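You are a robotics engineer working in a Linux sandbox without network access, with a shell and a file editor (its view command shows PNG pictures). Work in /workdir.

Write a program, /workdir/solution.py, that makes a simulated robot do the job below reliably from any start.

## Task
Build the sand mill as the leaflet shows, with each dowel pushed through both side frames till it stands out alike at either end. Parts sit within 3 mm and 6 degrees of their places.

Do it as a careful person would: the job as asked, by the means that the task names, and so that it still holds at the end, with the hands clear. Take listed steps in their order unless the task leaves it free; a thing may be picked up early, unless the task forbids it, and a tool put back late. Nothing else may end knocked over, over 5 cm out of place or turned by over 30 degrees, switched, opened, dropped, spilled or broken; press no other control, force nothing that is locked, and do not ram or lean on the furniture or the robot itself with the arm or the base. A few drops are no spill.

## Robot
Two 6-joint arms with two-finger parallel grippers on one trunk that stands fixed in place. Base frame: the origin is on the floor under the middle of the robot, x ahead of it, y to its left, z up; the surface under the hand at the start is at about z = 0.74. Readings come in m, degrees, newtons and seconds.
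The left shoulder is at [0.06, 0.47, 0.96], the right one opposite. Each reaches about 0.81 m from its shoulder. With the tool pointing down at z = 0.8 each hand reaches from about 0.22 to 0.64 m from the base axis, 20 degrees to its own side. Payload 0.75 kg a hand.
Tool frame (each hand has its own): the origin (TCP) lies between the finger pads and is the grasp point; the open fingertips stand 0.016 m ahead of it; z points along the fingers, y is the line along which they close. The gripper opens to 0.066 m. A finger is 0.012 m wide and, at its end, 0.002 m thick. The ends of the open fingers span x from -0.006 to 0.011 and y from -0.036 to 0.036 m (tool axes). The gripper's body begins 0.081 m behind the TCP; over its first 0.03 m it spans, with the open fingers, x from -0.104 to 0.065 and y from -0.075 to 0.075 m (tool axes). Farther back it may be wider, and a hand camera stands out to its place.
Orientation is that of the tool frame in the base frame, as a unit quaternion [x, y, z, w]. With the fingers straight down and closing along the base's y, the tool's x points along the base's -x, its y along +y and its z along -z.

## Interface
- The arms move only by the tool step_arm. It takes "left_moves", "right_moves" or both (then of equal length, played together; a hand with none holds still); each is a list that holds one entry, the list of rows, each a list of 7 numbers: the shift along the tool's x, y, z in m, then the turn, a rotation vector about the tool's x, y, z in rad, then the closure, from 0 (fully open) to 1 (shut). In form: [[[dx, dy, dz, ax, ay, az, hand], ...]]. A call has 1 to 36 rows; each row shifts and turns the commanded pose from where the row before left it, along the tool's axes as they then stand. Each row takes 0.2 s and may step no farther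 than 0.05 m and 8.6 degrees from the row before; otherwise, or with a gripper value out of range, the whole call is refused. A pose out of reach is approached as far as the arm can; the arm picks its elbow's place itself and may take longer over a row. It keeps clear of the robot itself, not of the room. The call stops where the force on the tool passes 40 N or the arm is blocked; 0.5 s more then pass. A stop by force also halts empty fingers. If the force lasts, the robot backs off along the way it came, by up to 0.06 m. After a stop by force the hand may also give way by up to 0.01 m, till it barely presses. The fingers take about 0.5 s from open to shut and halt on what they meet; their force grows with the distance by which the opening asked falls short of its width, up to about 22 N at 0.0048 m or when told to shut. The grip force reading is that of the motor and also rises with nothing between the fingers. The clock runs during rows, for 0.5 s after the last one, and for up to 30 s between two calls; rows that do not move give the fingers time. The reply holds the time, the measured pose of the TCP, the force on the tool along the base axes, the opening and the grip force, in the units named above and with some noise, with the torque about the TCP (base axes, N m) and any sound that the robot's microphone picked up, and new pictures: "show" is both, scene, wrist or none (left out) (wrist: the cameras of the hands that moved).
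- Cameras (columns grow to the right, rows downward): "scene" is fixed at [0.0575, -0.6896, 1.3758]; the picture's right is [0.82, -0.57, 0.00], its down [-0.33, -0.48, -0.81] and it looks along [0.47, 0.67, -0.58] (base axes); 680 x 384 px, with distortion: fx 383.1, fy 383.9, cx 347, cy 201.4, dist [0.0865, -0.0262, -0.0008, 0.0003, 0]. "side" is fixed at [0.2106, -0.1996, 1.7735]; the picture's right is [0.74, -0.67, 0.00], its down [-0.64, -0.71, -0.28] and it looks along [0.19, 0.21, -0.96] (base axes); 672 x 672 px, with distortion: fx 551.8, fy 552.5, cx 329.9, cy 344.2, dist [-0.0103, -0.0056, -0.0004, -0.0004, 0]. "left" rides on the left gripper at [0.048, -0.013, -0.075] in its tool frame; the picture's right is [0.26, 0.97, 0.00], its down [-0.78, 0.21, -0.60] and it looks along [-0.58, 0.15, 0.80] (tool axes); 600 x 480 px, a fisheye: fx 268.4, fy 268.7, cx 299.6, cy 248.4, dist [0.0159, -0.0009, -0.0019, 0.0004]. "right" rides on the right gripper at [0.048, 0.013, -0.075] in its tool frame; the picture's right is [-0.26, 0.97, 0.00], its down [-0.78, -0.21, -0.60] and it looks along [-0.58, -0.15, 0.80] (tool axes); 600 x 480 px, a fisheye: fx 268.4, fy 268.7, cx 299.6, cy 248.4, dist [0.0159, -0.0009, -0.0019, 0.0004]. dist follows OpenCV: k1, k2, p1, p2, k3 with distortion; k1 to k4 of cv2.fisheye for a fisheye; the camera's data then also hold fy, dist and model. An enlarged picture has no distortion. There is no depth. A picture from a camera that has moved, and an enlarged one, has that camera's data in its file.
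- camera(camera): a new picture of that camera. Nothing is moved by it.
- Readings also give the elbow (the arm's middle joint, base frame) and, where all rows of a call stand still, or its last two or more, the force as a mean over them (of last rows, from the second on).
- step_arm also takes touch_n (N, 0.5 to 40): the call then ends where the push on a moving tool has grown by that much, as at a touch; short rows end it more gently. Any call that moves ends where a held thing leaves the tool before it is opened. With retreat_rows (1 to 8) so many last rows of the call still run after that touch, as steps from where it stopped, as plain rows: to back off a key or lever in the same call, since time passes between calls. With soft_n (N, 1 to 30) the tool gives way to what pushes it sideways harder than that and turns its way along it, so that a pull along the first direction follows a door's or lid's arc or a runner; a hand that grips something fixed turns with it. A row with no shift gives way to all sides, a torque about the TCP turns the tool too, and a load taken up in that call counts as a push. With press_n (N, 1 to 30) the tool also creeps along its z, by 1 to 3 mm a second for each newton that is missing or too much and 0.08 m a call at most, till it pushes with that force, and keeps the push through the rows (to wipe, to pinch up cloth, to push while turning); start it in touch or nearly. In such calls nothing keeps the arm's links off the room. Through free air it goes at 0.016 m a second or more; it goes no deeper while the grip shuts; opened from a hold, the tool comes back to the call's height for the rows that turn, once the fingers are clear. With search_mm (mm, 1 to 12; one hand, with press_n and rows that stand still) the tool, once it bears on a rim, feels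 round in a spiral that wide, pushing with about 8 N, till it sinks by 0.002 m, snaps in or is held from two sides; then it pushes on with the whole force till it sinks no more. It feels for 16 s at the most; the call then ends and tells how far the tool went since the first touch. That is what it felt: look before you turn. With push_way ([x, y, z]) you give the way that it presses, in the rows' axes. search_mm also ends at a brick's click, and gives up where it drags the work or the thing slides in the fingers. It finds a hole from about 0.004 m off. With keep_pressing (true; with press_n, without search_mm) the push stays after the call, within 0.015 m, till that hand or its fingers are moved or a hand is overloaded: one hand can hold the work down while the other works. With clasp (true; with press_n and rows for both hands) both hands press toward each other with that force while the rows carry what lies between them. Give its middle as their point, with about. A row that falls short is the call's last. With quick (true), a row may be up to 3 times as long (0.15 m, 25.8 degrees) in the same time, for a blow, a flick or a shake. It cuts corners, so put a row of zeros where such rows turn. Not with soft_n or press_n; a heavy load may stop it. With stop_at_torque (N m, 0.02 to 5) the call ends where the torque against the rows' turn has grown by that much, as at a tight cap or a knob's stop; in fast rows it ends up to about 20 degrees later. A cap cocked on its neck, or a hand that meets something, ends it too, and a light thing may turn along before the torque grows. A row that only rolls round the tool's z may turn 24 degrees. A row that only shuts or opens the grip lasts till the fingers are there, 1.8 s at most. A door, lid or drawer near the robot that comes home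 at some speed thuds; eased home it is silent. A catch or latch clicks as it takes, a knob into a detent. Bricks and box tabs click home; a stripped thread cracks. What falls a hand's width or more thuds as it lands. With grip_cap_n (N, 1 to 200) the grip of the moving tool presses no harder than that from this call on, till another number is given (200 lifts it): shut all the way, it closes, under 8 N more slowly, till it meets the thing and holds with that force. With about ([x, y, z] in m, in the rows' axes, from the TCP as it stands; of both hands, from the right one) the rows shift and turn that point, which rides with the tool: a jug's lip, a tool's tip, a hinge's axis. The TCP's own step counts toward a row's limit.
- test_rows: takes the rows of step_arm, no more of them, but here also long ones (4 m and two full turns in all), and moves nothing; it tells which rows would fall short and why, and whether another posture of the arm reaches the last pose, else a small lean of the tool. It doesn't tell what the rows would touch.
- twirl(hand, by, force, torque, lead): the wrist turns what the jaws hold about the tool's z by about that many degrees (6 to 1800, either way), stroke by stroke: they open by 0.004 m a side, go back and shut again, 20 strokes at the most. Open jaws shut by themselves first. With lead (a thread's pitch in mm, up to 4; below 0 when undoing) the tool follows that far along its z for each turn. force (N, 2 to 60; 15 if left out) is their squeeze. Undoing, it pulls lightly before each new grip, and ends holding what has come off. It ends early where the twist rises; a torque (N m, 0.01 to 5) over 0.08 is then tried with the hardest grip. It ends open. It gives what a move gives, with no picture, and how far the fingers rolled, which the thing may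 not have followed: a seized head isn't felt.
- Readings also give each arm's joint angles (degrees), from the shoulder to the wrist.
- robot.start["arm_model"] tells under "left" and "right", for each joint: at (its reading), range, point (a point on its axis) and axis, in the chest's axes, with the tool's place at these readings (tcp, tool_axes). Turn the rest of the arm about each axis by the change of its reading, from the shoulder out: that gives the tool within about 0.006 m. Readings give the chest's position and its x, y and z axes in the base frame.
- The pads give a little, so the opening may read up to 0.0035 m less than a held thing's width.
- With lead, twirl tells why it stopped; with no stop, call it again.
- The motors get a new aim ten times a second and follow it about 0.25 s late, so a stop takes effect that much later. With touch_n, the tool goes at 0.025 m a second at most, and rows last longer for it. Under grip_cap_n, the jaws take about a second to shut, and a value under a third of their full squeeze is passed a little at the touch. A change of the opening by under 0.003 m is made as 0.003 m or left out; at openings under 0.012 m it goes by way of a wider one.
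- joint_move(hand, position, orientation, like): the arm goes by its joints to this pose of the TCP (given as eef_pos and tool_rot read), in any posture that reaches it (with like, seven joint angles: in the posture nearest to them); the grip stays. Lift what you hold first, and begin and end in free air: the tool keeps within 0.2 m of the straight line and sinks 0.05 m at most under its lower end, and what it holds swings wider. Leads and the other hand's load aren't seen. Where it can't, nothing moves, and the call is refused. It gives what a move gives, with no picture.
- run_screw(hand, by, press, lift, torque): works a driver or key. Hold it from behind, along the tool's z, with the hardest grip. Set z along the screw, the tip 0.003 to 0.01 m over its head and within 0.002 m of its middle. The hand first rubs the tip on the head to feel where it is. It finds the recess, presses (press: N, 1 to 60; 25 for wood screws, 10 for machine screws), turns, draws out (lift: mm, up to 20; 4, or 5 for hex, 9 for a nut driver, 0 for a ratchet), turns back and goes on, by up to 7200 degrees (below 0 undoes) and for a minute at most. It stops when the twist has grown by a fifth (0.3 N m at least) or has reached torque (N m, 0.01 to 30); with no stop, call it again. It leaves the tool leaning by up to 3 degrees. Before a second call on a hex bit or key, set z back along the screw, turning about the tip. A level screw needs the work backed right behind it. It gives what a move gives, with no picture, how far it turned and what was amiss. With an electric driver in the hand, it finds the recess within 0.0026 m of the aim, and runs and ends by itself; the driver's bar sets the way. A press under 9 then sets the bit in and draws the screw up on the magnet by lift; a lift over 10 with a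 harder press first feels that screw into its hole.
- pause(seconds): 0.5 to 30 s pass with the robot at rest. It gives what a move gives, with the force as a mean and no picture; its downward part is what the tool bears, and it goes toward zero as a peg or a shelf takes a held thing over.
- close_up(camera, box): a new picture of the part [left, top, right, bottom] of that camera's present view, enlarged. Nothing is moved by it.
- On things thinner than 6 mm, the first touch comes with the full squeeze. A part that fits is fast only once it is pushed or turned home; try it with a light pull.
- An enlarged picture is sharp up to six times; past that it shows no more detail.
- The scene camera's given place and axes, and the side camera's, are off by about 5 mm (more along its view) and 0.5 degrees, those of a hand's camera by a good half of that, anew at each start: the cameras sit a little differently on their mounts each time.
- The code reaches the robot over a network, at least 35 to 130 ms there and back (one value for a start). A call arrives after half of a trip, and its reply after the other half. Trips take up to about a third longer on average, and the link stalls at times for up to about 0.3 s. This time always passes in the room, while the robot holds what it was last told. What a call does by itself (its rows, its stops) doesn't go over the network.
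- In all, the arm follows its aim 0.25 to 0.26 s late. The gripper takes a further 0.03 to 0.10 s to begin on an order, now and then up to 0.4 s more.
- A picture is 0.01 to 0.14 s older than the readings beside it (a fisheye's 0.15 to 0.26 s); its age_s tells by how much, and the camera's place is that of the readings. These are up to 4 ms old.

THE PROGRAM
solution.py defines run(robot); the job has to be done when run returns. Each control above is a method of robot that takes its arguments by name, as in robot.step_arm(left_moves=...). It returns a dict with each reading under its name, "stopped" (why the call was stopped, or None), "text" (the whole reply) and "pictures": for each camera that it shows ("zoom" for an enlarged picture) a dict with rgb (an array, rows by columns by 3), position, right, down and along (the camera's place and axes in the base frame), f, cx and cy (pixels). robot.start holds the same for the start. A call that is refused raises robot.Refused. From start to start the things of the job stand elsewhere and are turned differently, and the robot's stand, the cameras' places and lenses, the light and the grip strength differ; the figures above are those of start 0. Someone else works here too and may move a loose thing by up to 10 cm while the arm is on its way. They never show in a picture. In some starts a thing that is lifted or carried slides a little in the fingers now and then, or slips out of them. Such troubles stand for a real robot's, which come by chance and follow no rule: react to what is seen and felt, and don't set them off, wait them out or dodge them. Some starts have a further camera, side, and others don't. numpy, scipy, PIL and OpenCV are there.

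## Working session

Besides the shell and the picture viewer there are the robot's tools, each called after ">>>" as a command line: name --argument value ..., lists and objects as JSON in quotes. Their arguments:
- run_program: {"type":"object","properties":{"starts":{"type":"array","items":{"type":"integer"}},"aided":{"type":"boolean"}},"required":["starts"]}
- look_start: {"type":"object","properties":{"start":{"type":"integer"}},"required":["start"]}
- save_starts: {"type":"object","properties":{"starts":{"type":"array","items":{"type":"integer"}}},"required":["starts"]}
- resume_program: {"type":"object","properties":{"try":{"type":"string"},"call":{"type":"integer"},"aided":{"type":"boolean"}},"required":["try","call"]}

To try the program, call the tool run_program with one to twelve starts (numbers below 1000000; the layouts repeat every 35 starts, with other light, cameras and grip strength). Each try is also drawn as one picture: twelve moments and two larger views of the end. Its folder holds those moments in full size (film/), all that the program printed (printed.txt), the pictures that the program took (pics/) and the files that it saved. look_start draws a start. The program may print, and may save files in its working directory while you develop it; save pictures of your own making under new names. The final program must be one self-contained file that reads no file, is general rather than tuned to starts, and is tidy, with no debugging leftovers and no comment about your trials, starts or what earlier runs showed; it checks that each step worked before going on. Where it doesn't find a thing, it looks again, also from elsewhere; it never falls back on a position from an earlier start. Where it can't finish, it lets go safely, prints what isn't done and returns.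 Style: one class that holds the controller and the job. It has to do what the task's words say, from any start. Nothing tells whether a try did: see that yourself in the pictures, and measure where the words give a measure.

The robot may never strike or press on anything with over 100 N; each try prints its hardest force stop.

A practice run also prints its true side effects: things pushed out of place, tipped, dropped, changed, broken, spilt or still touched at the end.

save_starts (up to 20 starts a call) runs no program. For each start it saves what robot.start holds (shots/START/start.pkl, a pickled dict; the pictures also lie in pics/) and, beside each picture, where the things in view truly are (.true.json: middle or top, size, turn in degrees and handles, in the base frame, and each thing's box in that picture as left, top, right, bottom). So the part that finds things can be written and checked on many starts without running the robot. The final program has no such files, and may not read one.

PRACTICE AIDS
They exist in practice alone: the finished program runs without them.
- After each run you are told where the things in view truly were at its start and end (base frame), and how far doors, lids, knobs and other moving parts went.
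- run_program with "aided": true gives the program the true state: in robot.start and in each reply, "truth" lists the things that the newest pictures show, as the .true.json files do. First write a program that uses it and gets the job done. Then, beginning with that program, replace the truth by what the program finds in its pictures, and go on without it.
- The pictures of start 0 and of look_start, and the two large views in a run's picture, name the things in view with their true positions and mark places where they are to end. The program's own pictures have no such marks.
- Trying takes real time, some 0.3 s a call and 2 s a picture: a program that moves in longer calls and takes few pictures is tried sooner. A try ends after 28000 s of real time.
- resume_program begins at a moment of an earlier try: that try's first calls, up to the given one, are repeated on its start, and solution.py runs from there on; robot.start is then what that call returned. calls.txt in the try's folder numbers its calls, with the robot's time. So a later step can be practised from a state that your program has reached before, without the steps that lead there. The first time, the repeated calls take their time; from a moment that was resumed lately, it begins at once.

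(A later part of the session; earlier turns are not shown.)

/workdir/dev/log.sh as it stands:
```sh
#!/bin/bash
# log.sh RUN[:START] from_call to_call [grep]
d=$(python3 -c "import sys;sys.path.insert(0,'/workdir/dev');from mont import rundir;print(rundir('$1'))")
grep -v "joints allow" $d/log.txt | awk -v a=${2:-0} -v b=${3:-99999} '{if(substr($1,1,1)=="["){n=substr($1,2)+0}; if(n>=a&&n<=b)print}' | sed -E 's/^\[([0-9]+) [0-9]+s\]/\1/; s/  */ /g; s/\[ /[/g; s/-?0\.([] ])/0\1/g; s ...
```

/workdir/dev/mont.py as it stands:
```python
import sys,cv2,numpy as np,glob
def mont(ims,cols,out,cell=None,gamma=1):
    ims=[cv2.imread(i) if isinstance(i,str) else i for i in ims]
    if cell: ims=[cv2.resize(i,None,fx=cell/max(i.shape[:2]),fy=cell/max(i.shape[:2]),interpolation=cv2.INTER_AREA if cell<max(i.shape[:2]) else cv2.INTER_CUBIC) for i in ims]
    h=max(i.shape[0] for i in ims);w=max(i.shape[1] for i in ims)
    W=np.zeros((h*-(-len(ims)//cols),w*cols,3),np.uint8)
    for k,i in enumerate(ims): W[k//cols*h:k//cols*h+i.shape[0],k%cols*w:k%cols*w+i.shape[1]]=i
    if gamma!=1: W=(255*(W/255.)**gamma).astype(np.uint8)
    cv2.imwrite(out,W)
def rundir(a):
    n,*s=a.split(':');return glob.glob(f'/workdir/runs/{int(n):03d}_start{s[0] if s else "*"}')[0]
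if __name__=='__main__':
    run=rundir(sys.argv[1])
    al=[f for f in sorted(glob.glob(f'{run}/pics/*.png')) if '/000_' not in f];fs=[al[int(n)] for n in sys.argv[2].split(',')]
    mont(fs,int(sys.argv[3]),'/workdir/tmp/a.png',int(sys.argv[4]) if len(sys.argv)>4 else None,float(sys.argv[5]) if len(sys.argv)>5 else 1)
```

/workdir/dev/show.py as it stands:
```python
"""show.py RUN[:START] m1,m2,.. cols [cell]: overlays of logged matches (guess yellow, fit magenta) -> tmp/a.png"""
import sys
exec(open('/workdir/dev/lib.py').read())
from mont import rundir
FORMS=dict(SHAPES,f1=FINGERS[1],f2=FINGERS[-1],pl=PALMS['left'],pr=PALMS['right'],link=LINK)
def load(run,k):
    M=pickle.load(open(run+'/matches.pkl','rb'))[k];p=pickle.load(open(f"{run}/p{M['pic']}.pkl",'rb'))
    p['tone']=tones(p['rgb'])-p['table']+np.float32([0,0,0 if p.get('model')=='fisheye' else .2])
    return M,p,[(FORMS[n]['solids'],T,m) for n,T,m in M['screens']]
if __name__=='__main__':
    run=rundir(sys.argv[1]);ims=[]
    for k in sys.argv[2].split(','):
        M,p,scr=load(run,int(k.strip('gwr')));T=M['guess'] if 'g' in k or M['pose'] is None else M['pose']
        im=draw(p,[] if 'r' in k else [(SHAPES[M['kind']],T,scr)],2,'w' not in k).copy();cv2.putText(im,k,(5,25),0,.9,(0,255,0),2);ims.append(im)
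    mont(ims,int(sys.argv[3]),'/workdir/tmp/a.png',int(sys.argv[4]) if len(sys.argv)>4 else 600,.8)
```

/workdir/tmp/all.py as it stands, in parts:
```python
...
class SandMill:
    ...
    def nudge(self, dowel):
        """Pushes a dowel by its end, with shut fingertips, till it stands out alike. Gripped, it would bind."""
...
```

View /workdir/tmp/a.png

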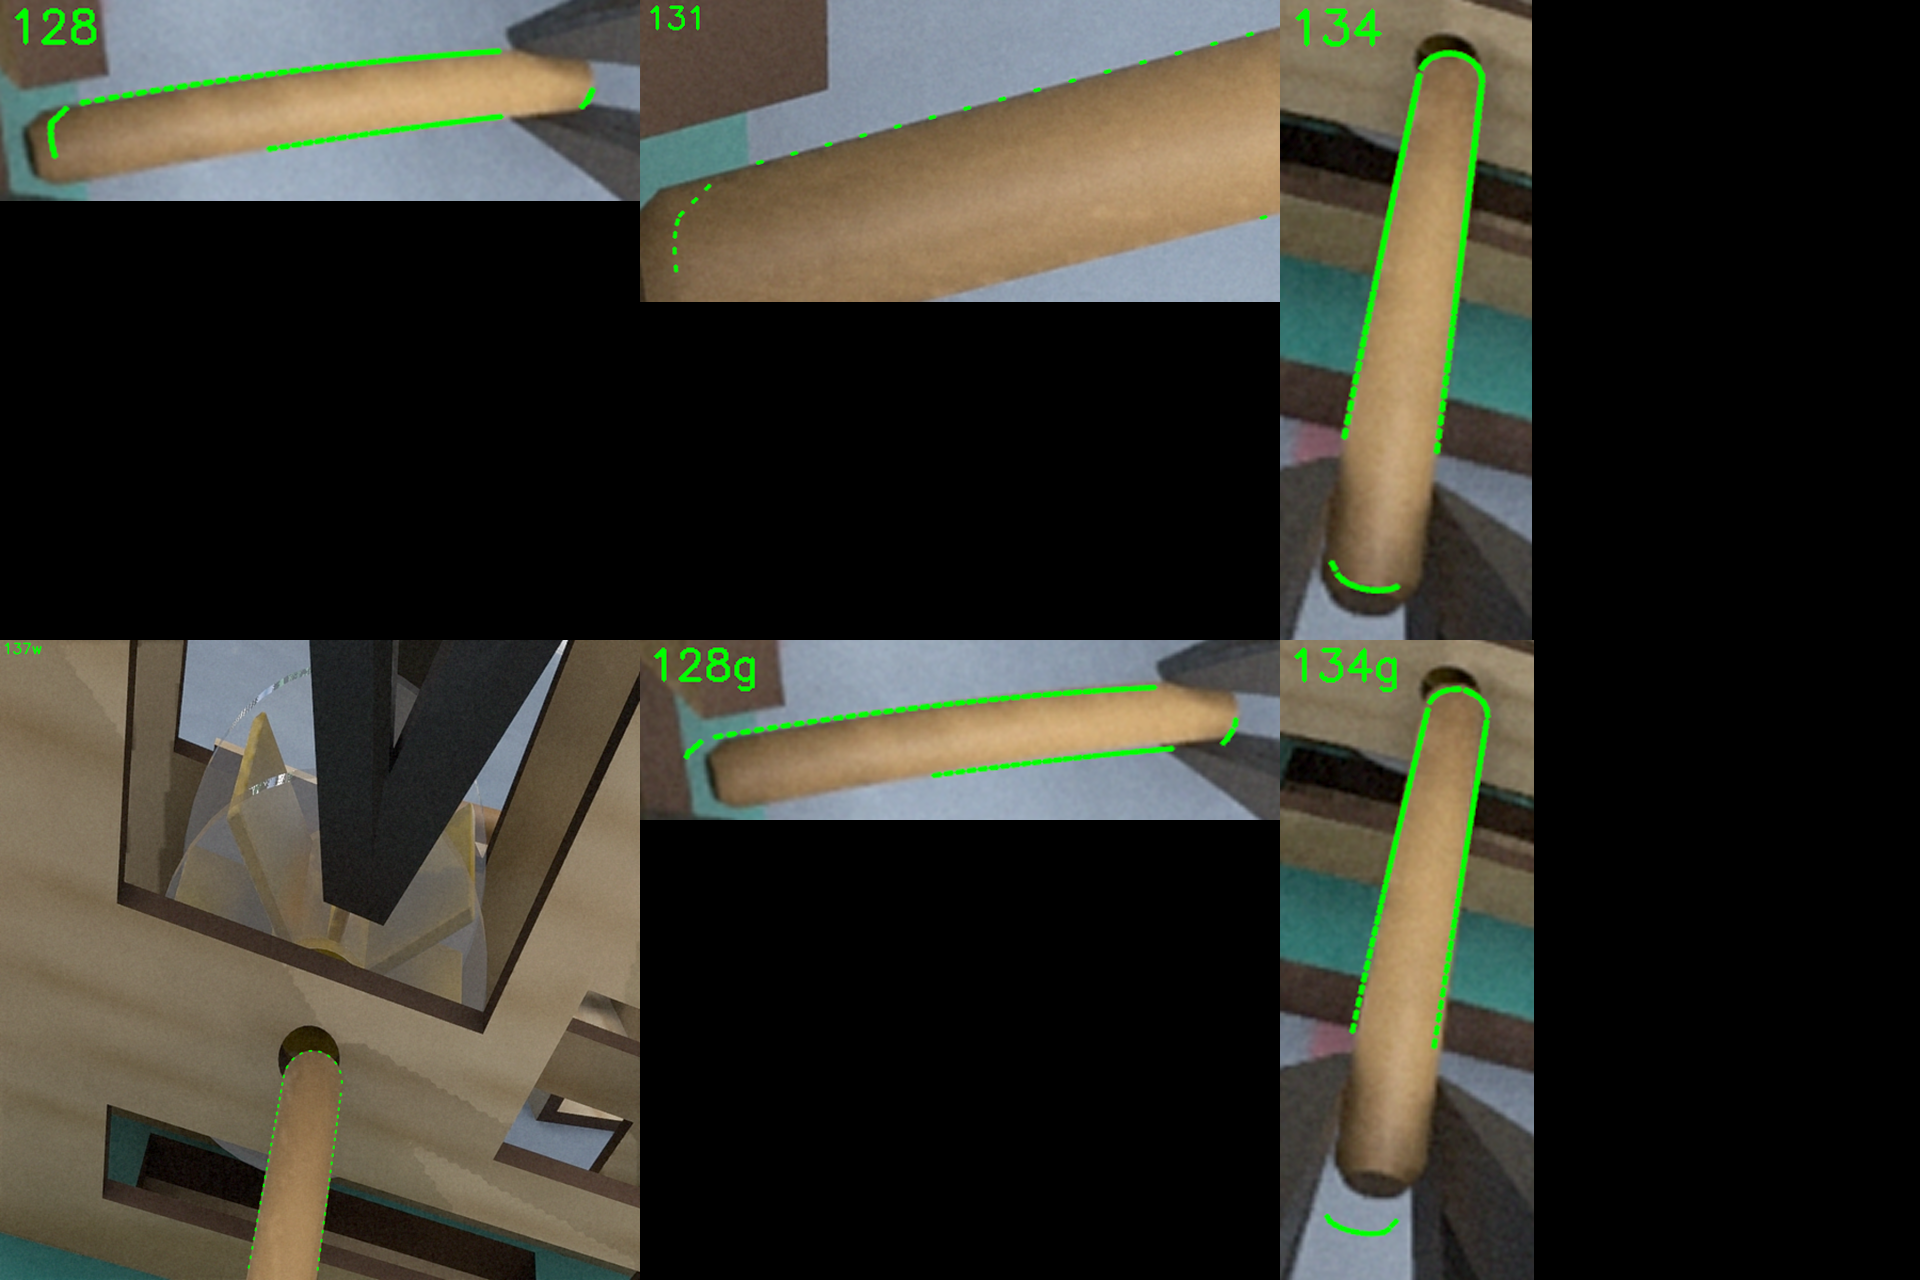

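```bash
cd /workdir
grep -E "TRUTH|STATUS" runs/032_start38/log.txt; dev/log.sh 32:38 118 170 "frame|TEXT" | tail -8; python3 dev/show.py 32:38 76g,76 2 900; cp tmp/a.png tmp/b.png; python3 dev/show.py 32:73 79g,79 2 900; python3 -c "
import cv2,numpy as np
a=cv2.imread('tmp/b.png');b=cv2.imread('tmp/a.png');cv2.imwrite('tmp/a.png',np.vstack([a,b]))"
```

```text
[119 187s] STATUS frame 1 [ -0.1 -25.1   0.2] lean -0.1 frame 2 [-0.3 25.1  0.2] lean -0.1
[120 187s] TRUTH frame [ -1. -25.  78.] t0 frame [-0. 26. 78.] t0
119 m58 p44 r frame 2 0.81/0.63 n198 s1 [0 -0.1 -0.1 0 0.1 -0.1]
119 m59 p44 r frame 1 0.80/0.66 n481 s1 [0 -0.2 0.3 -0.1 0 0 ]
119 vague [('frame 2', (0.48)), ('frame 1', (0.41))]
119 STATUS frame 1 [-0.1 -25.1 0.2] lean -0.1 frame 2 [-0.3 25.1 0.2] lean -0.1
120 TRUTH frame [-1. -25. 78.] t0 frame [0 26. 78.] t0
169 m76 p61 r frame 1 WIDE 0.65/0.47 n151 s7 [-0.3 0.9 0.5 -5.2 0.4 0.1]
169 m77 p61 r frame 2 0.59/0.47 n149 s3 [0.6 -0.1 0.4 -0.1 0.1 0.1]
169 line_up right 46 ['frame 1', 'frame 2']Traceback (most recent call last):
  File "<string>", line 3, in <module>
    a=cv2.imread('tmp/b.png');b=cv2.imread('tmp/a.png');cv2.imwrite('tmp/a.png',np.vstack([a,b]))
                                                                                ~~~~~~~~~^^^^^^^
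    return _nx.concatenate(arrs, 0, dtype=dtype, casting=casting)
           ~~~~~~~~~~~~~~~^^^^^^^^^^^^^^^^^^^^^^^^^^^^^^^^^^^^^^^
ValueError: all the input array dimensions except for the concatenation axis must match exactly, but along dimension 1, the array at index 0 has size 856 and the array at index 1 has size 836
```

View /workdir/tmp/a.png

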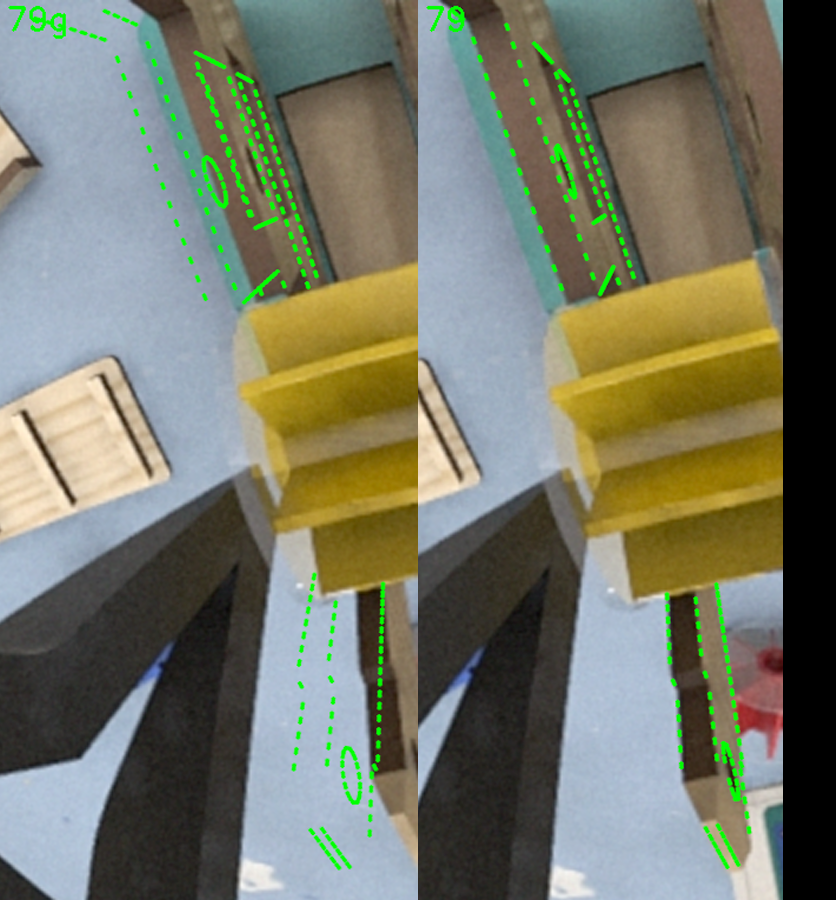

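```bash
cd /workdir && wc -l src/*.py dev/*.py
```

```text
    85 src/a_head.py
   223 src/b_shapes.py
   279 src/c_vision.py
   173 src/d_arm.py
    72 src/d_holds.py
   221 src/e_core.py
   109 src/f_sight.py
   116 src/g_plan.py
   148 src/h_handle.py
   322 src/i_job.py
     6 dev/build.py
   105 dev/cal.py
    16 dev/fit0.py
   101 dev/harness.py
   101 dev/kin.py
    35 dev/lib.py
    15 dev/mont.py
    14 dev/ortho.py
    15 dev/show.py
     9 dev/sub.py
    13 dev/truth.py
    25 dev/x_cal.py
    32 dev/x_job.py
    18 dev/x_servo.py
    24 dev/x_survey.py
     4 dev/x_t.py
  2281 total
```

```bash
cd /workdir && cat src/a_head.py src/b_shapes.py
```

```text
"""Builds the sand mill with two arms and their hand cameras.

Pictures are matched against models of the parts. One Kalman filter keeps the poses of all parts
together with the errors of both arms, so that each picture also calibrates the arm that took it.
"""
import cv2
import numpy as np
from scipy.sparse.csgraph import dijkstra
from scipy.spatial import ConvexHull
from scipy.spatial.transform import Rotation

cv2.setNumThreads(1)
MM = 1e-3
DEG = np.pi / 180
X, Y, Z = np.eye(3)
TABLE_TOP = 0.74


# ---------------------------------------------------------------- rigid motions
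# Poses are 4 x 4 matrices; most of these functions also take stacks of them.

def spin(axis, angle):
    """The turn about axis 0, 1 or 2."""
    turn = np.zeros(np.shape(angle) + (3, 3))
    a, b = (axis + 1) % 3, (axis + 2) % 3
    turn[..., axis, axis] = 1
    turn[..., a, a] = turn[..., b, b] = np.cos(angle)
    turn[..., b, a] = np.sin(angle)
    turn[..., a, b] = -turn[..., b, a]
    return turn


def pose(place=(0, 0, 0), turn=np.eye(3)):
    T = np.zeros(np.broadcast_shapes(np.shape(place)[:-1], turn.shape[:-2]) + (4, 4))
    T[..., :3, :3], T[..., :3, 3], T[..., 3, 3] = turn, place, 1
    return T


def shift(x=0, y=0, z=0):
    """A pure shift, given in millimetres."""
    return pose(np.stack(np.broadcast_arrays(x, y, z), -1) * MM)


def about(axis, degrees):
    return pose(turn=spin(axis, np.asarray(degrees) * DEG))


def inv(T):
    back = np.swapaxes(T[..., :3, :3], -1, -2)
    return pose(-(back @ T[..., :3, 3:])[..., 0], back)


def apply(T, points):
    moved = np.asarray(points) @ np.swapaxes(T[..., :3, :3], -1, -2)
    return moved + (T[..., :3, 3] if np.ndim(points) == 1 else T[..., None, :3, 3])


def exp(step):
    """The pose of a six-vector of shift and rotation vector."""
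    return pose(step[..., :3], Rotation.from_rotvec(step[..., 3:]).as_matrix())


def log(T):
    return np.concatenate([T[..., :3, 3], Rotation.from_matrix(T[..., :3, :3]).as_rotvec()], -1)


def adjoint(T):
    """Maps a small motion given in T's own axes to the axes that T is given in."""
    A = np.zeros((6, 6))
    A[:3, :3] = A[3:, 3:] = T[:3, :3]
    A[:3, 3:] = np.cross(T[:3, 3], T[:3, :3].T).T
    return A


def norm(v):
    return np.sqrt(np.einsum("...i,...i", v, v))


def unit(v):
    return v / np.maximum(norm(v), 1e-12)[..., None]


def spread(mm, degrees):
    """A six-by-six covariance from deviations of place and turn (one value or three each)."""
    return np.diag(np.r_[np.broadcast_to(mm, 3) * MM, np.broadcast_to(degrees, 3) * DEG] ** 2)


# ---------------------------------------------------------------- shapes of the parts
# Drawn in millimetres. A shape has samples of its edges (place, direction, and for each of the
# two faces that meet there its normal, width and material), cones for outlines that depend on
# the view, and convex solids for hiding and for clearance.

TABLE, TEAL, WOOD, BROWN, BLUE, YELLOW, RED, ORANGE, GREEN, WHITE, BEECH = range(11)
UPRIGHT = about(0, 90)


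def edge_rows(points, along, face_a, face_b):
    columns = [points, along]
    for normal, width, material in (face_a, face_b):
        columns += [normal, [width], [material]]
    return np.hstack([np.broadcast_to(c, (len(points), np.shape(c)[-1])) for c in columns])


def straight_edge(a, b, face_a, face_b, gap=3.0):
    a, b = np.array(a, float), np.array(b, float)
    count = max(1, round(np.linalg.norm(b - a) / gap))
    share = (np.arange(count)[:, None] + 1) / (count + 1)
    return edge_rows(a + share * (b - a), unit(b - a), face_a, face_b)


def round_edge(centre, radius, face_a, face_b, count=24):
    """A circle about z; each face's normal is given as (outward, upward)."""
    angle = (np.arange(count) + 0.5) * 2 * np.pi / count
    out = np.c_[np.cos(angle), np.sin(angle), 0 * angle]
    faces = [(unit(out * n[0] + Z * n[1]), w, m) for n, w, m in (face_a, face_b)]
    return edge_rows(centre + radius * out, np.cross(Z, out), *faces)


def cut_edges(path, levels, depth, face, side, width=10, gap=3.0):
    """Edges of a flat part along a path that has the material on its left; levels: (z, facing)."""
    rows = []
    for a, b in zip(path, path[1:]):
        out = unit(np.array([b[1] - a[1], a[0] - b[0], 0.0]))
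        for z, facing in levels:
            rows.append(straight_edge((*a, z), (*b, z), (Z * facing, width, face), (out, depth, side), gap))
    return rows


def outline(x0, x1, y0, y1, radius=0):
    if not radius:
        return [(x0, y0), (x1, y0), (x1, y1), (x0, y1), (x0, y0)]
    corners = [(x1 - radius, y0 + radius), (x1 - radius, y1 - radius),
               (x0 + radius, y1 - radius), (x0 + radius, y0 + radius)]
    path = [(x + radius * np.cos(a), y + radius * np.sin(a))
            for k, (x, y) in enumerate(corners) for a in (90 * k + np.arange(-90, 1, 30)) * DEG]
    return path + path[:1]


def window(x0, x1, y0, y1):
    return outline(x0, x1, y0, y1)[::-1]


def block(x0, x1, y0, y1, z0, z1):
    return np.array([(x, y, z) for x in (x0, x1) for y in (y0, y1) for z in (z0, z1)], float)


def turned(*profile, sides=12):
    return np.array([(r * np.cos(a), r * np.sin(a), z)
                     for r, z in profile for a in np.arange(sides) * 2 * np.pi / sides])


def solid(corners):
    """A convex body in metres, as its corners, its planes and a ball around it."""
    planes = np.unique(ConvexHull(corners).equations.round(7), axis=0)
    middle = (corners.min(0) + corners.max(0)) / 2
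    return {"corners": corners, "planes": planes, "middle": middle,
            "radius": np.linalg.norm(corners - middle, axis=1).max()}


def shape(rows, solids, cones=(), stand=np.eye(4), bulk=None, rounded=False):
    """Bulk is what others have to keep clear of: one box or cylinder around each of these bodies."""
    edges = np.vstack(rows) if rows else np.zeros((0, 16))
    for first in (0, 3, 6, 11):
        edges[:, first:first + 3] = edges[:, first:first + 3] @ stand[:3, :3].T
    edges[:, [0, 1, 2, 9, 14]] *= MM
    middles, sizes, points = [], [], []
    for corners in bulk or solids:
        middle, half = (corners.max(0) + corners.min(0)) / 2, np.ptp(corners, axis=0) / 2
        grid = np.stack(np.meshgrid(*[np.linspace(-1, 1, 2 + int(h / 11)) for h in half]), -1).reshape(-1, 3)
        grid = grid[np.abs(grid).max(1) == 1]
        if rounded:
            grid[:, :2] = unit(grid[:, :2]) * np.abs(grid[:, :2]).max(1, keepdims=True)
        middles.append(middle)
        sizes.append([*half, half[0] * rounded])
        points.append(middle + grid * half)
    return {"edges": edges, "cones": cones, "turned": rounded, "stand": stand,
            "solids": [solid(apply(stand, s) * MM) for s in solids],
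            "boxes": stand @ pose(np.array(middles) * MM), "sizes": np.array(sizes) * MM,
            "points": apply(stand, np.vstack(points) * MM)}


def base_shape():
    rim = outline(-102, 102, -56, 56, 10)
    rows = cut_edges(rim, [(0, 1)], 18, TEAL, BROWN, gap=5) + cut_edges(rim, [(-18, -1)], 18, WOOD, BROWN, gap=10)
    rows += cut_edges(window(-54.6, 54.6, -19.6, 19.6), [(0, 1)], 12, TEAL, BROWN, gap=4)
    for x in (-74, 74):
        for y in (-25, 25):
            rows += cut_edges(window(x - 12.15, x + 12.15, y - 3.15, y + 3.15), [(0, 1)], 6, TEAL, BROWN)
    walls = [(-100, 100, 19.6, 55), (-100, 100, -55, -19.6), (54.6, 101, -50, 50), (-101, -54.6, -50, 50)]
    return shape(rows, [block(*w, -18, 0) for w in walls] + [block(-55, 55, -20, 20, -18, -12)])


def tray_shape():
    rim = outline(-54, 54, -19, 19)
    rows = cut_edges(rim, [(26.5, 1)], 26, WHITE, WHITE, width=2.5) + cut_edges(rim, [(1, -1)], 26, WHITE, WHITE, gap=6)
    rows += cut_edges(window(-51.4, 51.4, -16.4, 16.4), [(26.5, 1)], 24, WHITE, WHITE, width=2.5, gap=5)
    rows += [straight_edge((x, y, 0), (x, y, 27), (X * np.sign(x), 30, WHITE), (Y * np.sign(y), 30, WHITE))
             for x, y in rim[:4]]
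    walls = [(-54, 54, 16.5, 19), (-54, 54, -19, -16.5), (51.5, 54, -19, 19), (-54, -51.5, -19, 19)]
    return shape(rows, [block(*w, 0, 27) for w in walls] + [block(-54, 54, -19, 19, 0, 2.5)])


def frame_shape():
    paths = [[(-86, 161), (-86, 140), (-90, 140), (-90, 0), (-86, 0), (-86, -6)],
             [(-62, -6), (-62, 0), (62, 0), (62, -6)],
             [(86, -6), (86, 0), (90, 0), (90, 140), (86, 140), (86, 161)],
             [(62, 161), (62, 140), (58, 140), (58, 66), (-2, 66), (-2, 106), (-58, 106),
              (-58, 140), (-62, 140), (-62, 161)],
             window(-58, 58, 16, 36), window(-58, -14, 48, 76)]
    rows = [r for path in paths for r in cut_edges(path, [(3, 1), (-3, -1)], 6, WOOD, BROWN, gap=4)]
    solids = [block(-58, 58, 0, 16, -3, 3), block(-58, 58, 36, 48, -3, 3), block(-14, 58, 48, 66, -3, 3),
              block(-14, -2, 66, 76, -3, 3), block(-58, -2, 76, 106, -3, 3)]
    for x, height in HOLES.values():
        rows += [round_edge((x, height, 3 * s), 5.15, ((0, s), 6, WOOD), ((-1, 0), 6, BROWN), 16) for s in (1, -1)]
    for x in (-74, 74):
        solids += [block(x - 16, x + 16, 0, 140, -3, 3),
                   np.vstack([block(x - 12, x + 12, -6, 161, -3, 3), block(x - 9, x + 9, -11, 167, -1, 1)])]
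        for end, up in ((167.2, 1), (-11.5, -1)):
            rows += [straight_edge((x - 9, end, s), (x + 9, end, s), (unit(Z * 3 * s + Y * up), 6, WOOD),
                                   (Y * up, 2, WOOD)) for s in (1, -1)]
    return shape(rows, solids, stand=UPRIGHT)


def deck_shape():
    pad = outline(54, 94, -36, 36, 5)
    half = [(54, -27)] + pad[12:16] + pad[:12] + [(54, 27), (-54, 27)]
    rows = []
    for s in (1, -1):
        path = [(s * x, s * y) for x, y in half]
        rows += cut_edges(path, [(6, 1)], 6, BLUE, BROWN, gap=4) + cut_edges(path, [(0, -1)], 6, WOOD, BROWN, gap=8)
        for y in (-25, 25):
            rows += cut_edges(window(74 * s - 12.2, 74 * s + 12.2, y - 3.2, y + 3.2), [(6, 1)], 6, BLUE, BROWN, 7)
    rows.append(round_edge((-14, 0, 6), 17.2, ((0, 1), 9, BLUE), ((-1, 0), 6, BROWN), 32))
    pieces = [(-55, 55, 17, 27), (-55, 55, -27, -17), (-55, -29, -17, 17), (1, 55, -17, 17), (55, 93, -35, 35), (-93, -55, -35, 35)]
    return shape(rows, [block(*piece, 0, 6) for piece in pieces])


def turned_shape(profile, rims, material, solids, stand=np.eye(4), rows=(), bulk=None):
    """A part turned about z. The profile (radius, height) runs up its outside and down its inside."""
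    faces = [((z1 - z0, r0 - r1), np.hypot(r1 - r0, z1 - z0) + 8 * (r0 != r1 and z0 != z1), material)
             for (r0, z0), (r1, z1) in zip(profile, profile[1:])]
    rows = list(rows) + [round_edge((0, 0, profile[k][1]), profile[k][0], faces[k - 1], faces[k],
                                    max(20, int(1.6 * profile[k][0]))) for k in rims]
    cones = [(*a, *b, material) for a, b in zip(profile, profile[1:]) if b[1] > a[1] + 2]
    return shape(rows, solids, cones, stand, bulk, rounded=True)


def dowel_shape():
    profile = [(0, -48), (3.4, -48), (5, -45.4), (5, 45.4), (3.4, 48), (0, 48)]
    return turned_shape(profile, (1, 2, 3, 4), BEECH, [turned(*profile[1:5], sides=8)], UPRIGHT)


def hopper_shape():
    profile = [(0, 0), (16, 0), (17, 2), (17, 12), (20, 12), (27, 28), (27, 44), (24, 44), (24, 28)]
    return turned_shape(profile, (1, 6, 7), ORANGE, [turned(*profile[1:4]), turned(*profile[4:7], sides=16)])


def sieve_shape():
    profile = [(0, 0), (22.1, 0), (23.7, 2.5), (23.7, 7), (27, 7), (27, 21), (24, 21), (24, 9)]
    return turned_shape(profile, (1, 4, 5, 6), GREEN, [turned(*profile[1:4]), turned(*profile[4:6], sides=16)])


def wheel_shape(colour):
    """Eight paddles on a hub. The clear discs beside them hardly show in a picture."""
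    rows, hub = [], turned((10, -20), (10, 20), sides=8)
    solids = [hub]
    for k in range(8):
        out, across = spin(2, 45 * k * DEG)[:, :2].T
        for s in (1, -1):
            flank, tip = (across * s, 15, colour), (out, 2, colour)
            inner, outer = 13 * out + 1.1 * s * across, 27.7 * out + 1.1 * s * across
            rows.append(straight_edge(outer - 17 * Z, outer + 17 * Z, flank, tip, 4))
            rows += [straight_edge(inner + 17 * e * Z, outer + 17 * e * Z, flank, (e * Z, 2, colour), 4) for e in (1, -1)]
        solids.append(block(0, 27.7, -1.1, 1.1, -17, 17) @ spin(2, 45 * k * DEG).T)
    profile = [(5.5, -18), (7, -20), (10, -20), (10, 20), (7, 20), (5.5, 18)]
    wheel = turned_shape(profile, (1, 2, 3, 4), colour, solids, UPRIGHT, rows, [hub, turned((28, -19), (28, 19))])
    return dict(wheel, pane=np.array([17, 2, 28]) * MM)


def board_shape(length, width, thick, radius, height):
    rim = outline(-length / 2, length / 2, -width / 2, width / 2, radius)
    rows = cut_edges(rim, [(thick, 1), (0, -1)], thick, WOOD, BROWN, gap=6)
    return shape(rows, [block(1 - length / 2, length / 2 - 1, 1 - width / 2, width / 2 - 1, 0, thick)],
                 bulk=[block(-length / 2, length / 2, -width / 2, width / 2, 0, height)])


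def rest_shape():
    """The dowels' rest: a board between two notched rails."""
    rails = [(-90, 90, 25, 31), (-90, 90, -31, -25)]
    tops = [outline(max(x - 16, -88), min(x + 16, 88), y - 3, y + 3) for x in range(-88, 89, 44) for y in (-28, 28)]
    rows = [row for top in tops for row in cut_edges(top, [(16, 1)], 12, BROWN, WOOD, 6, 5)[::2]]
    rows += [straight_edge((x, -25, 4), (x, 25, 4), (Z, 20, WOOD), (X * np.sign(x), 4, BROWN), 6) for x in (-88, 88)]
    return shape(rows, [block(-88, 88, -25, 25, 0, 4)] + [block(*rail, 0, 9) for rail in rails],
                 bulk=[block(-88, 88, -25, 25, 0, 4)] + [block(*rail, 0, 16) for rail in rails])


def leaflet_shape():
    rows = cut_edges(outline(0, 350, -206.5, 206.5), [(0, 1)], 1, WHITE, WHITE, width=20, gap=12)
    return shape(rows, [block(0, 350, -206, 206, -12, 0)], stand=about(1, -43))


WHEELS = ("yellow", "red")
HOLES = {"low axle": (24, 54), "high axle": (-26, 94), "low pin": (74, 151.8), "high pin": (-74, 151.8)}
SHAPES = {"base": base_shape(), "tray": tray_shape(), "frame": frame_shape(), "deck": deck_shape(),
          "dowel": dowel_shape(), "hopper": hopper_shape(), "sieve": sieve_shape(),
          "yellow": wheel_shape(YELLOW), "red": wheel_shape(RED), "rack": board_shape(196, 96, 18, 8, 18),
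          "cradle": board_shape(160, 60, 4, 5, 10), "rest": rest_shape(), "leaflet": leaflet_shape(),
          "prop": shape([], [block(-60, 60, -25, 25, 0, 11)])}
```

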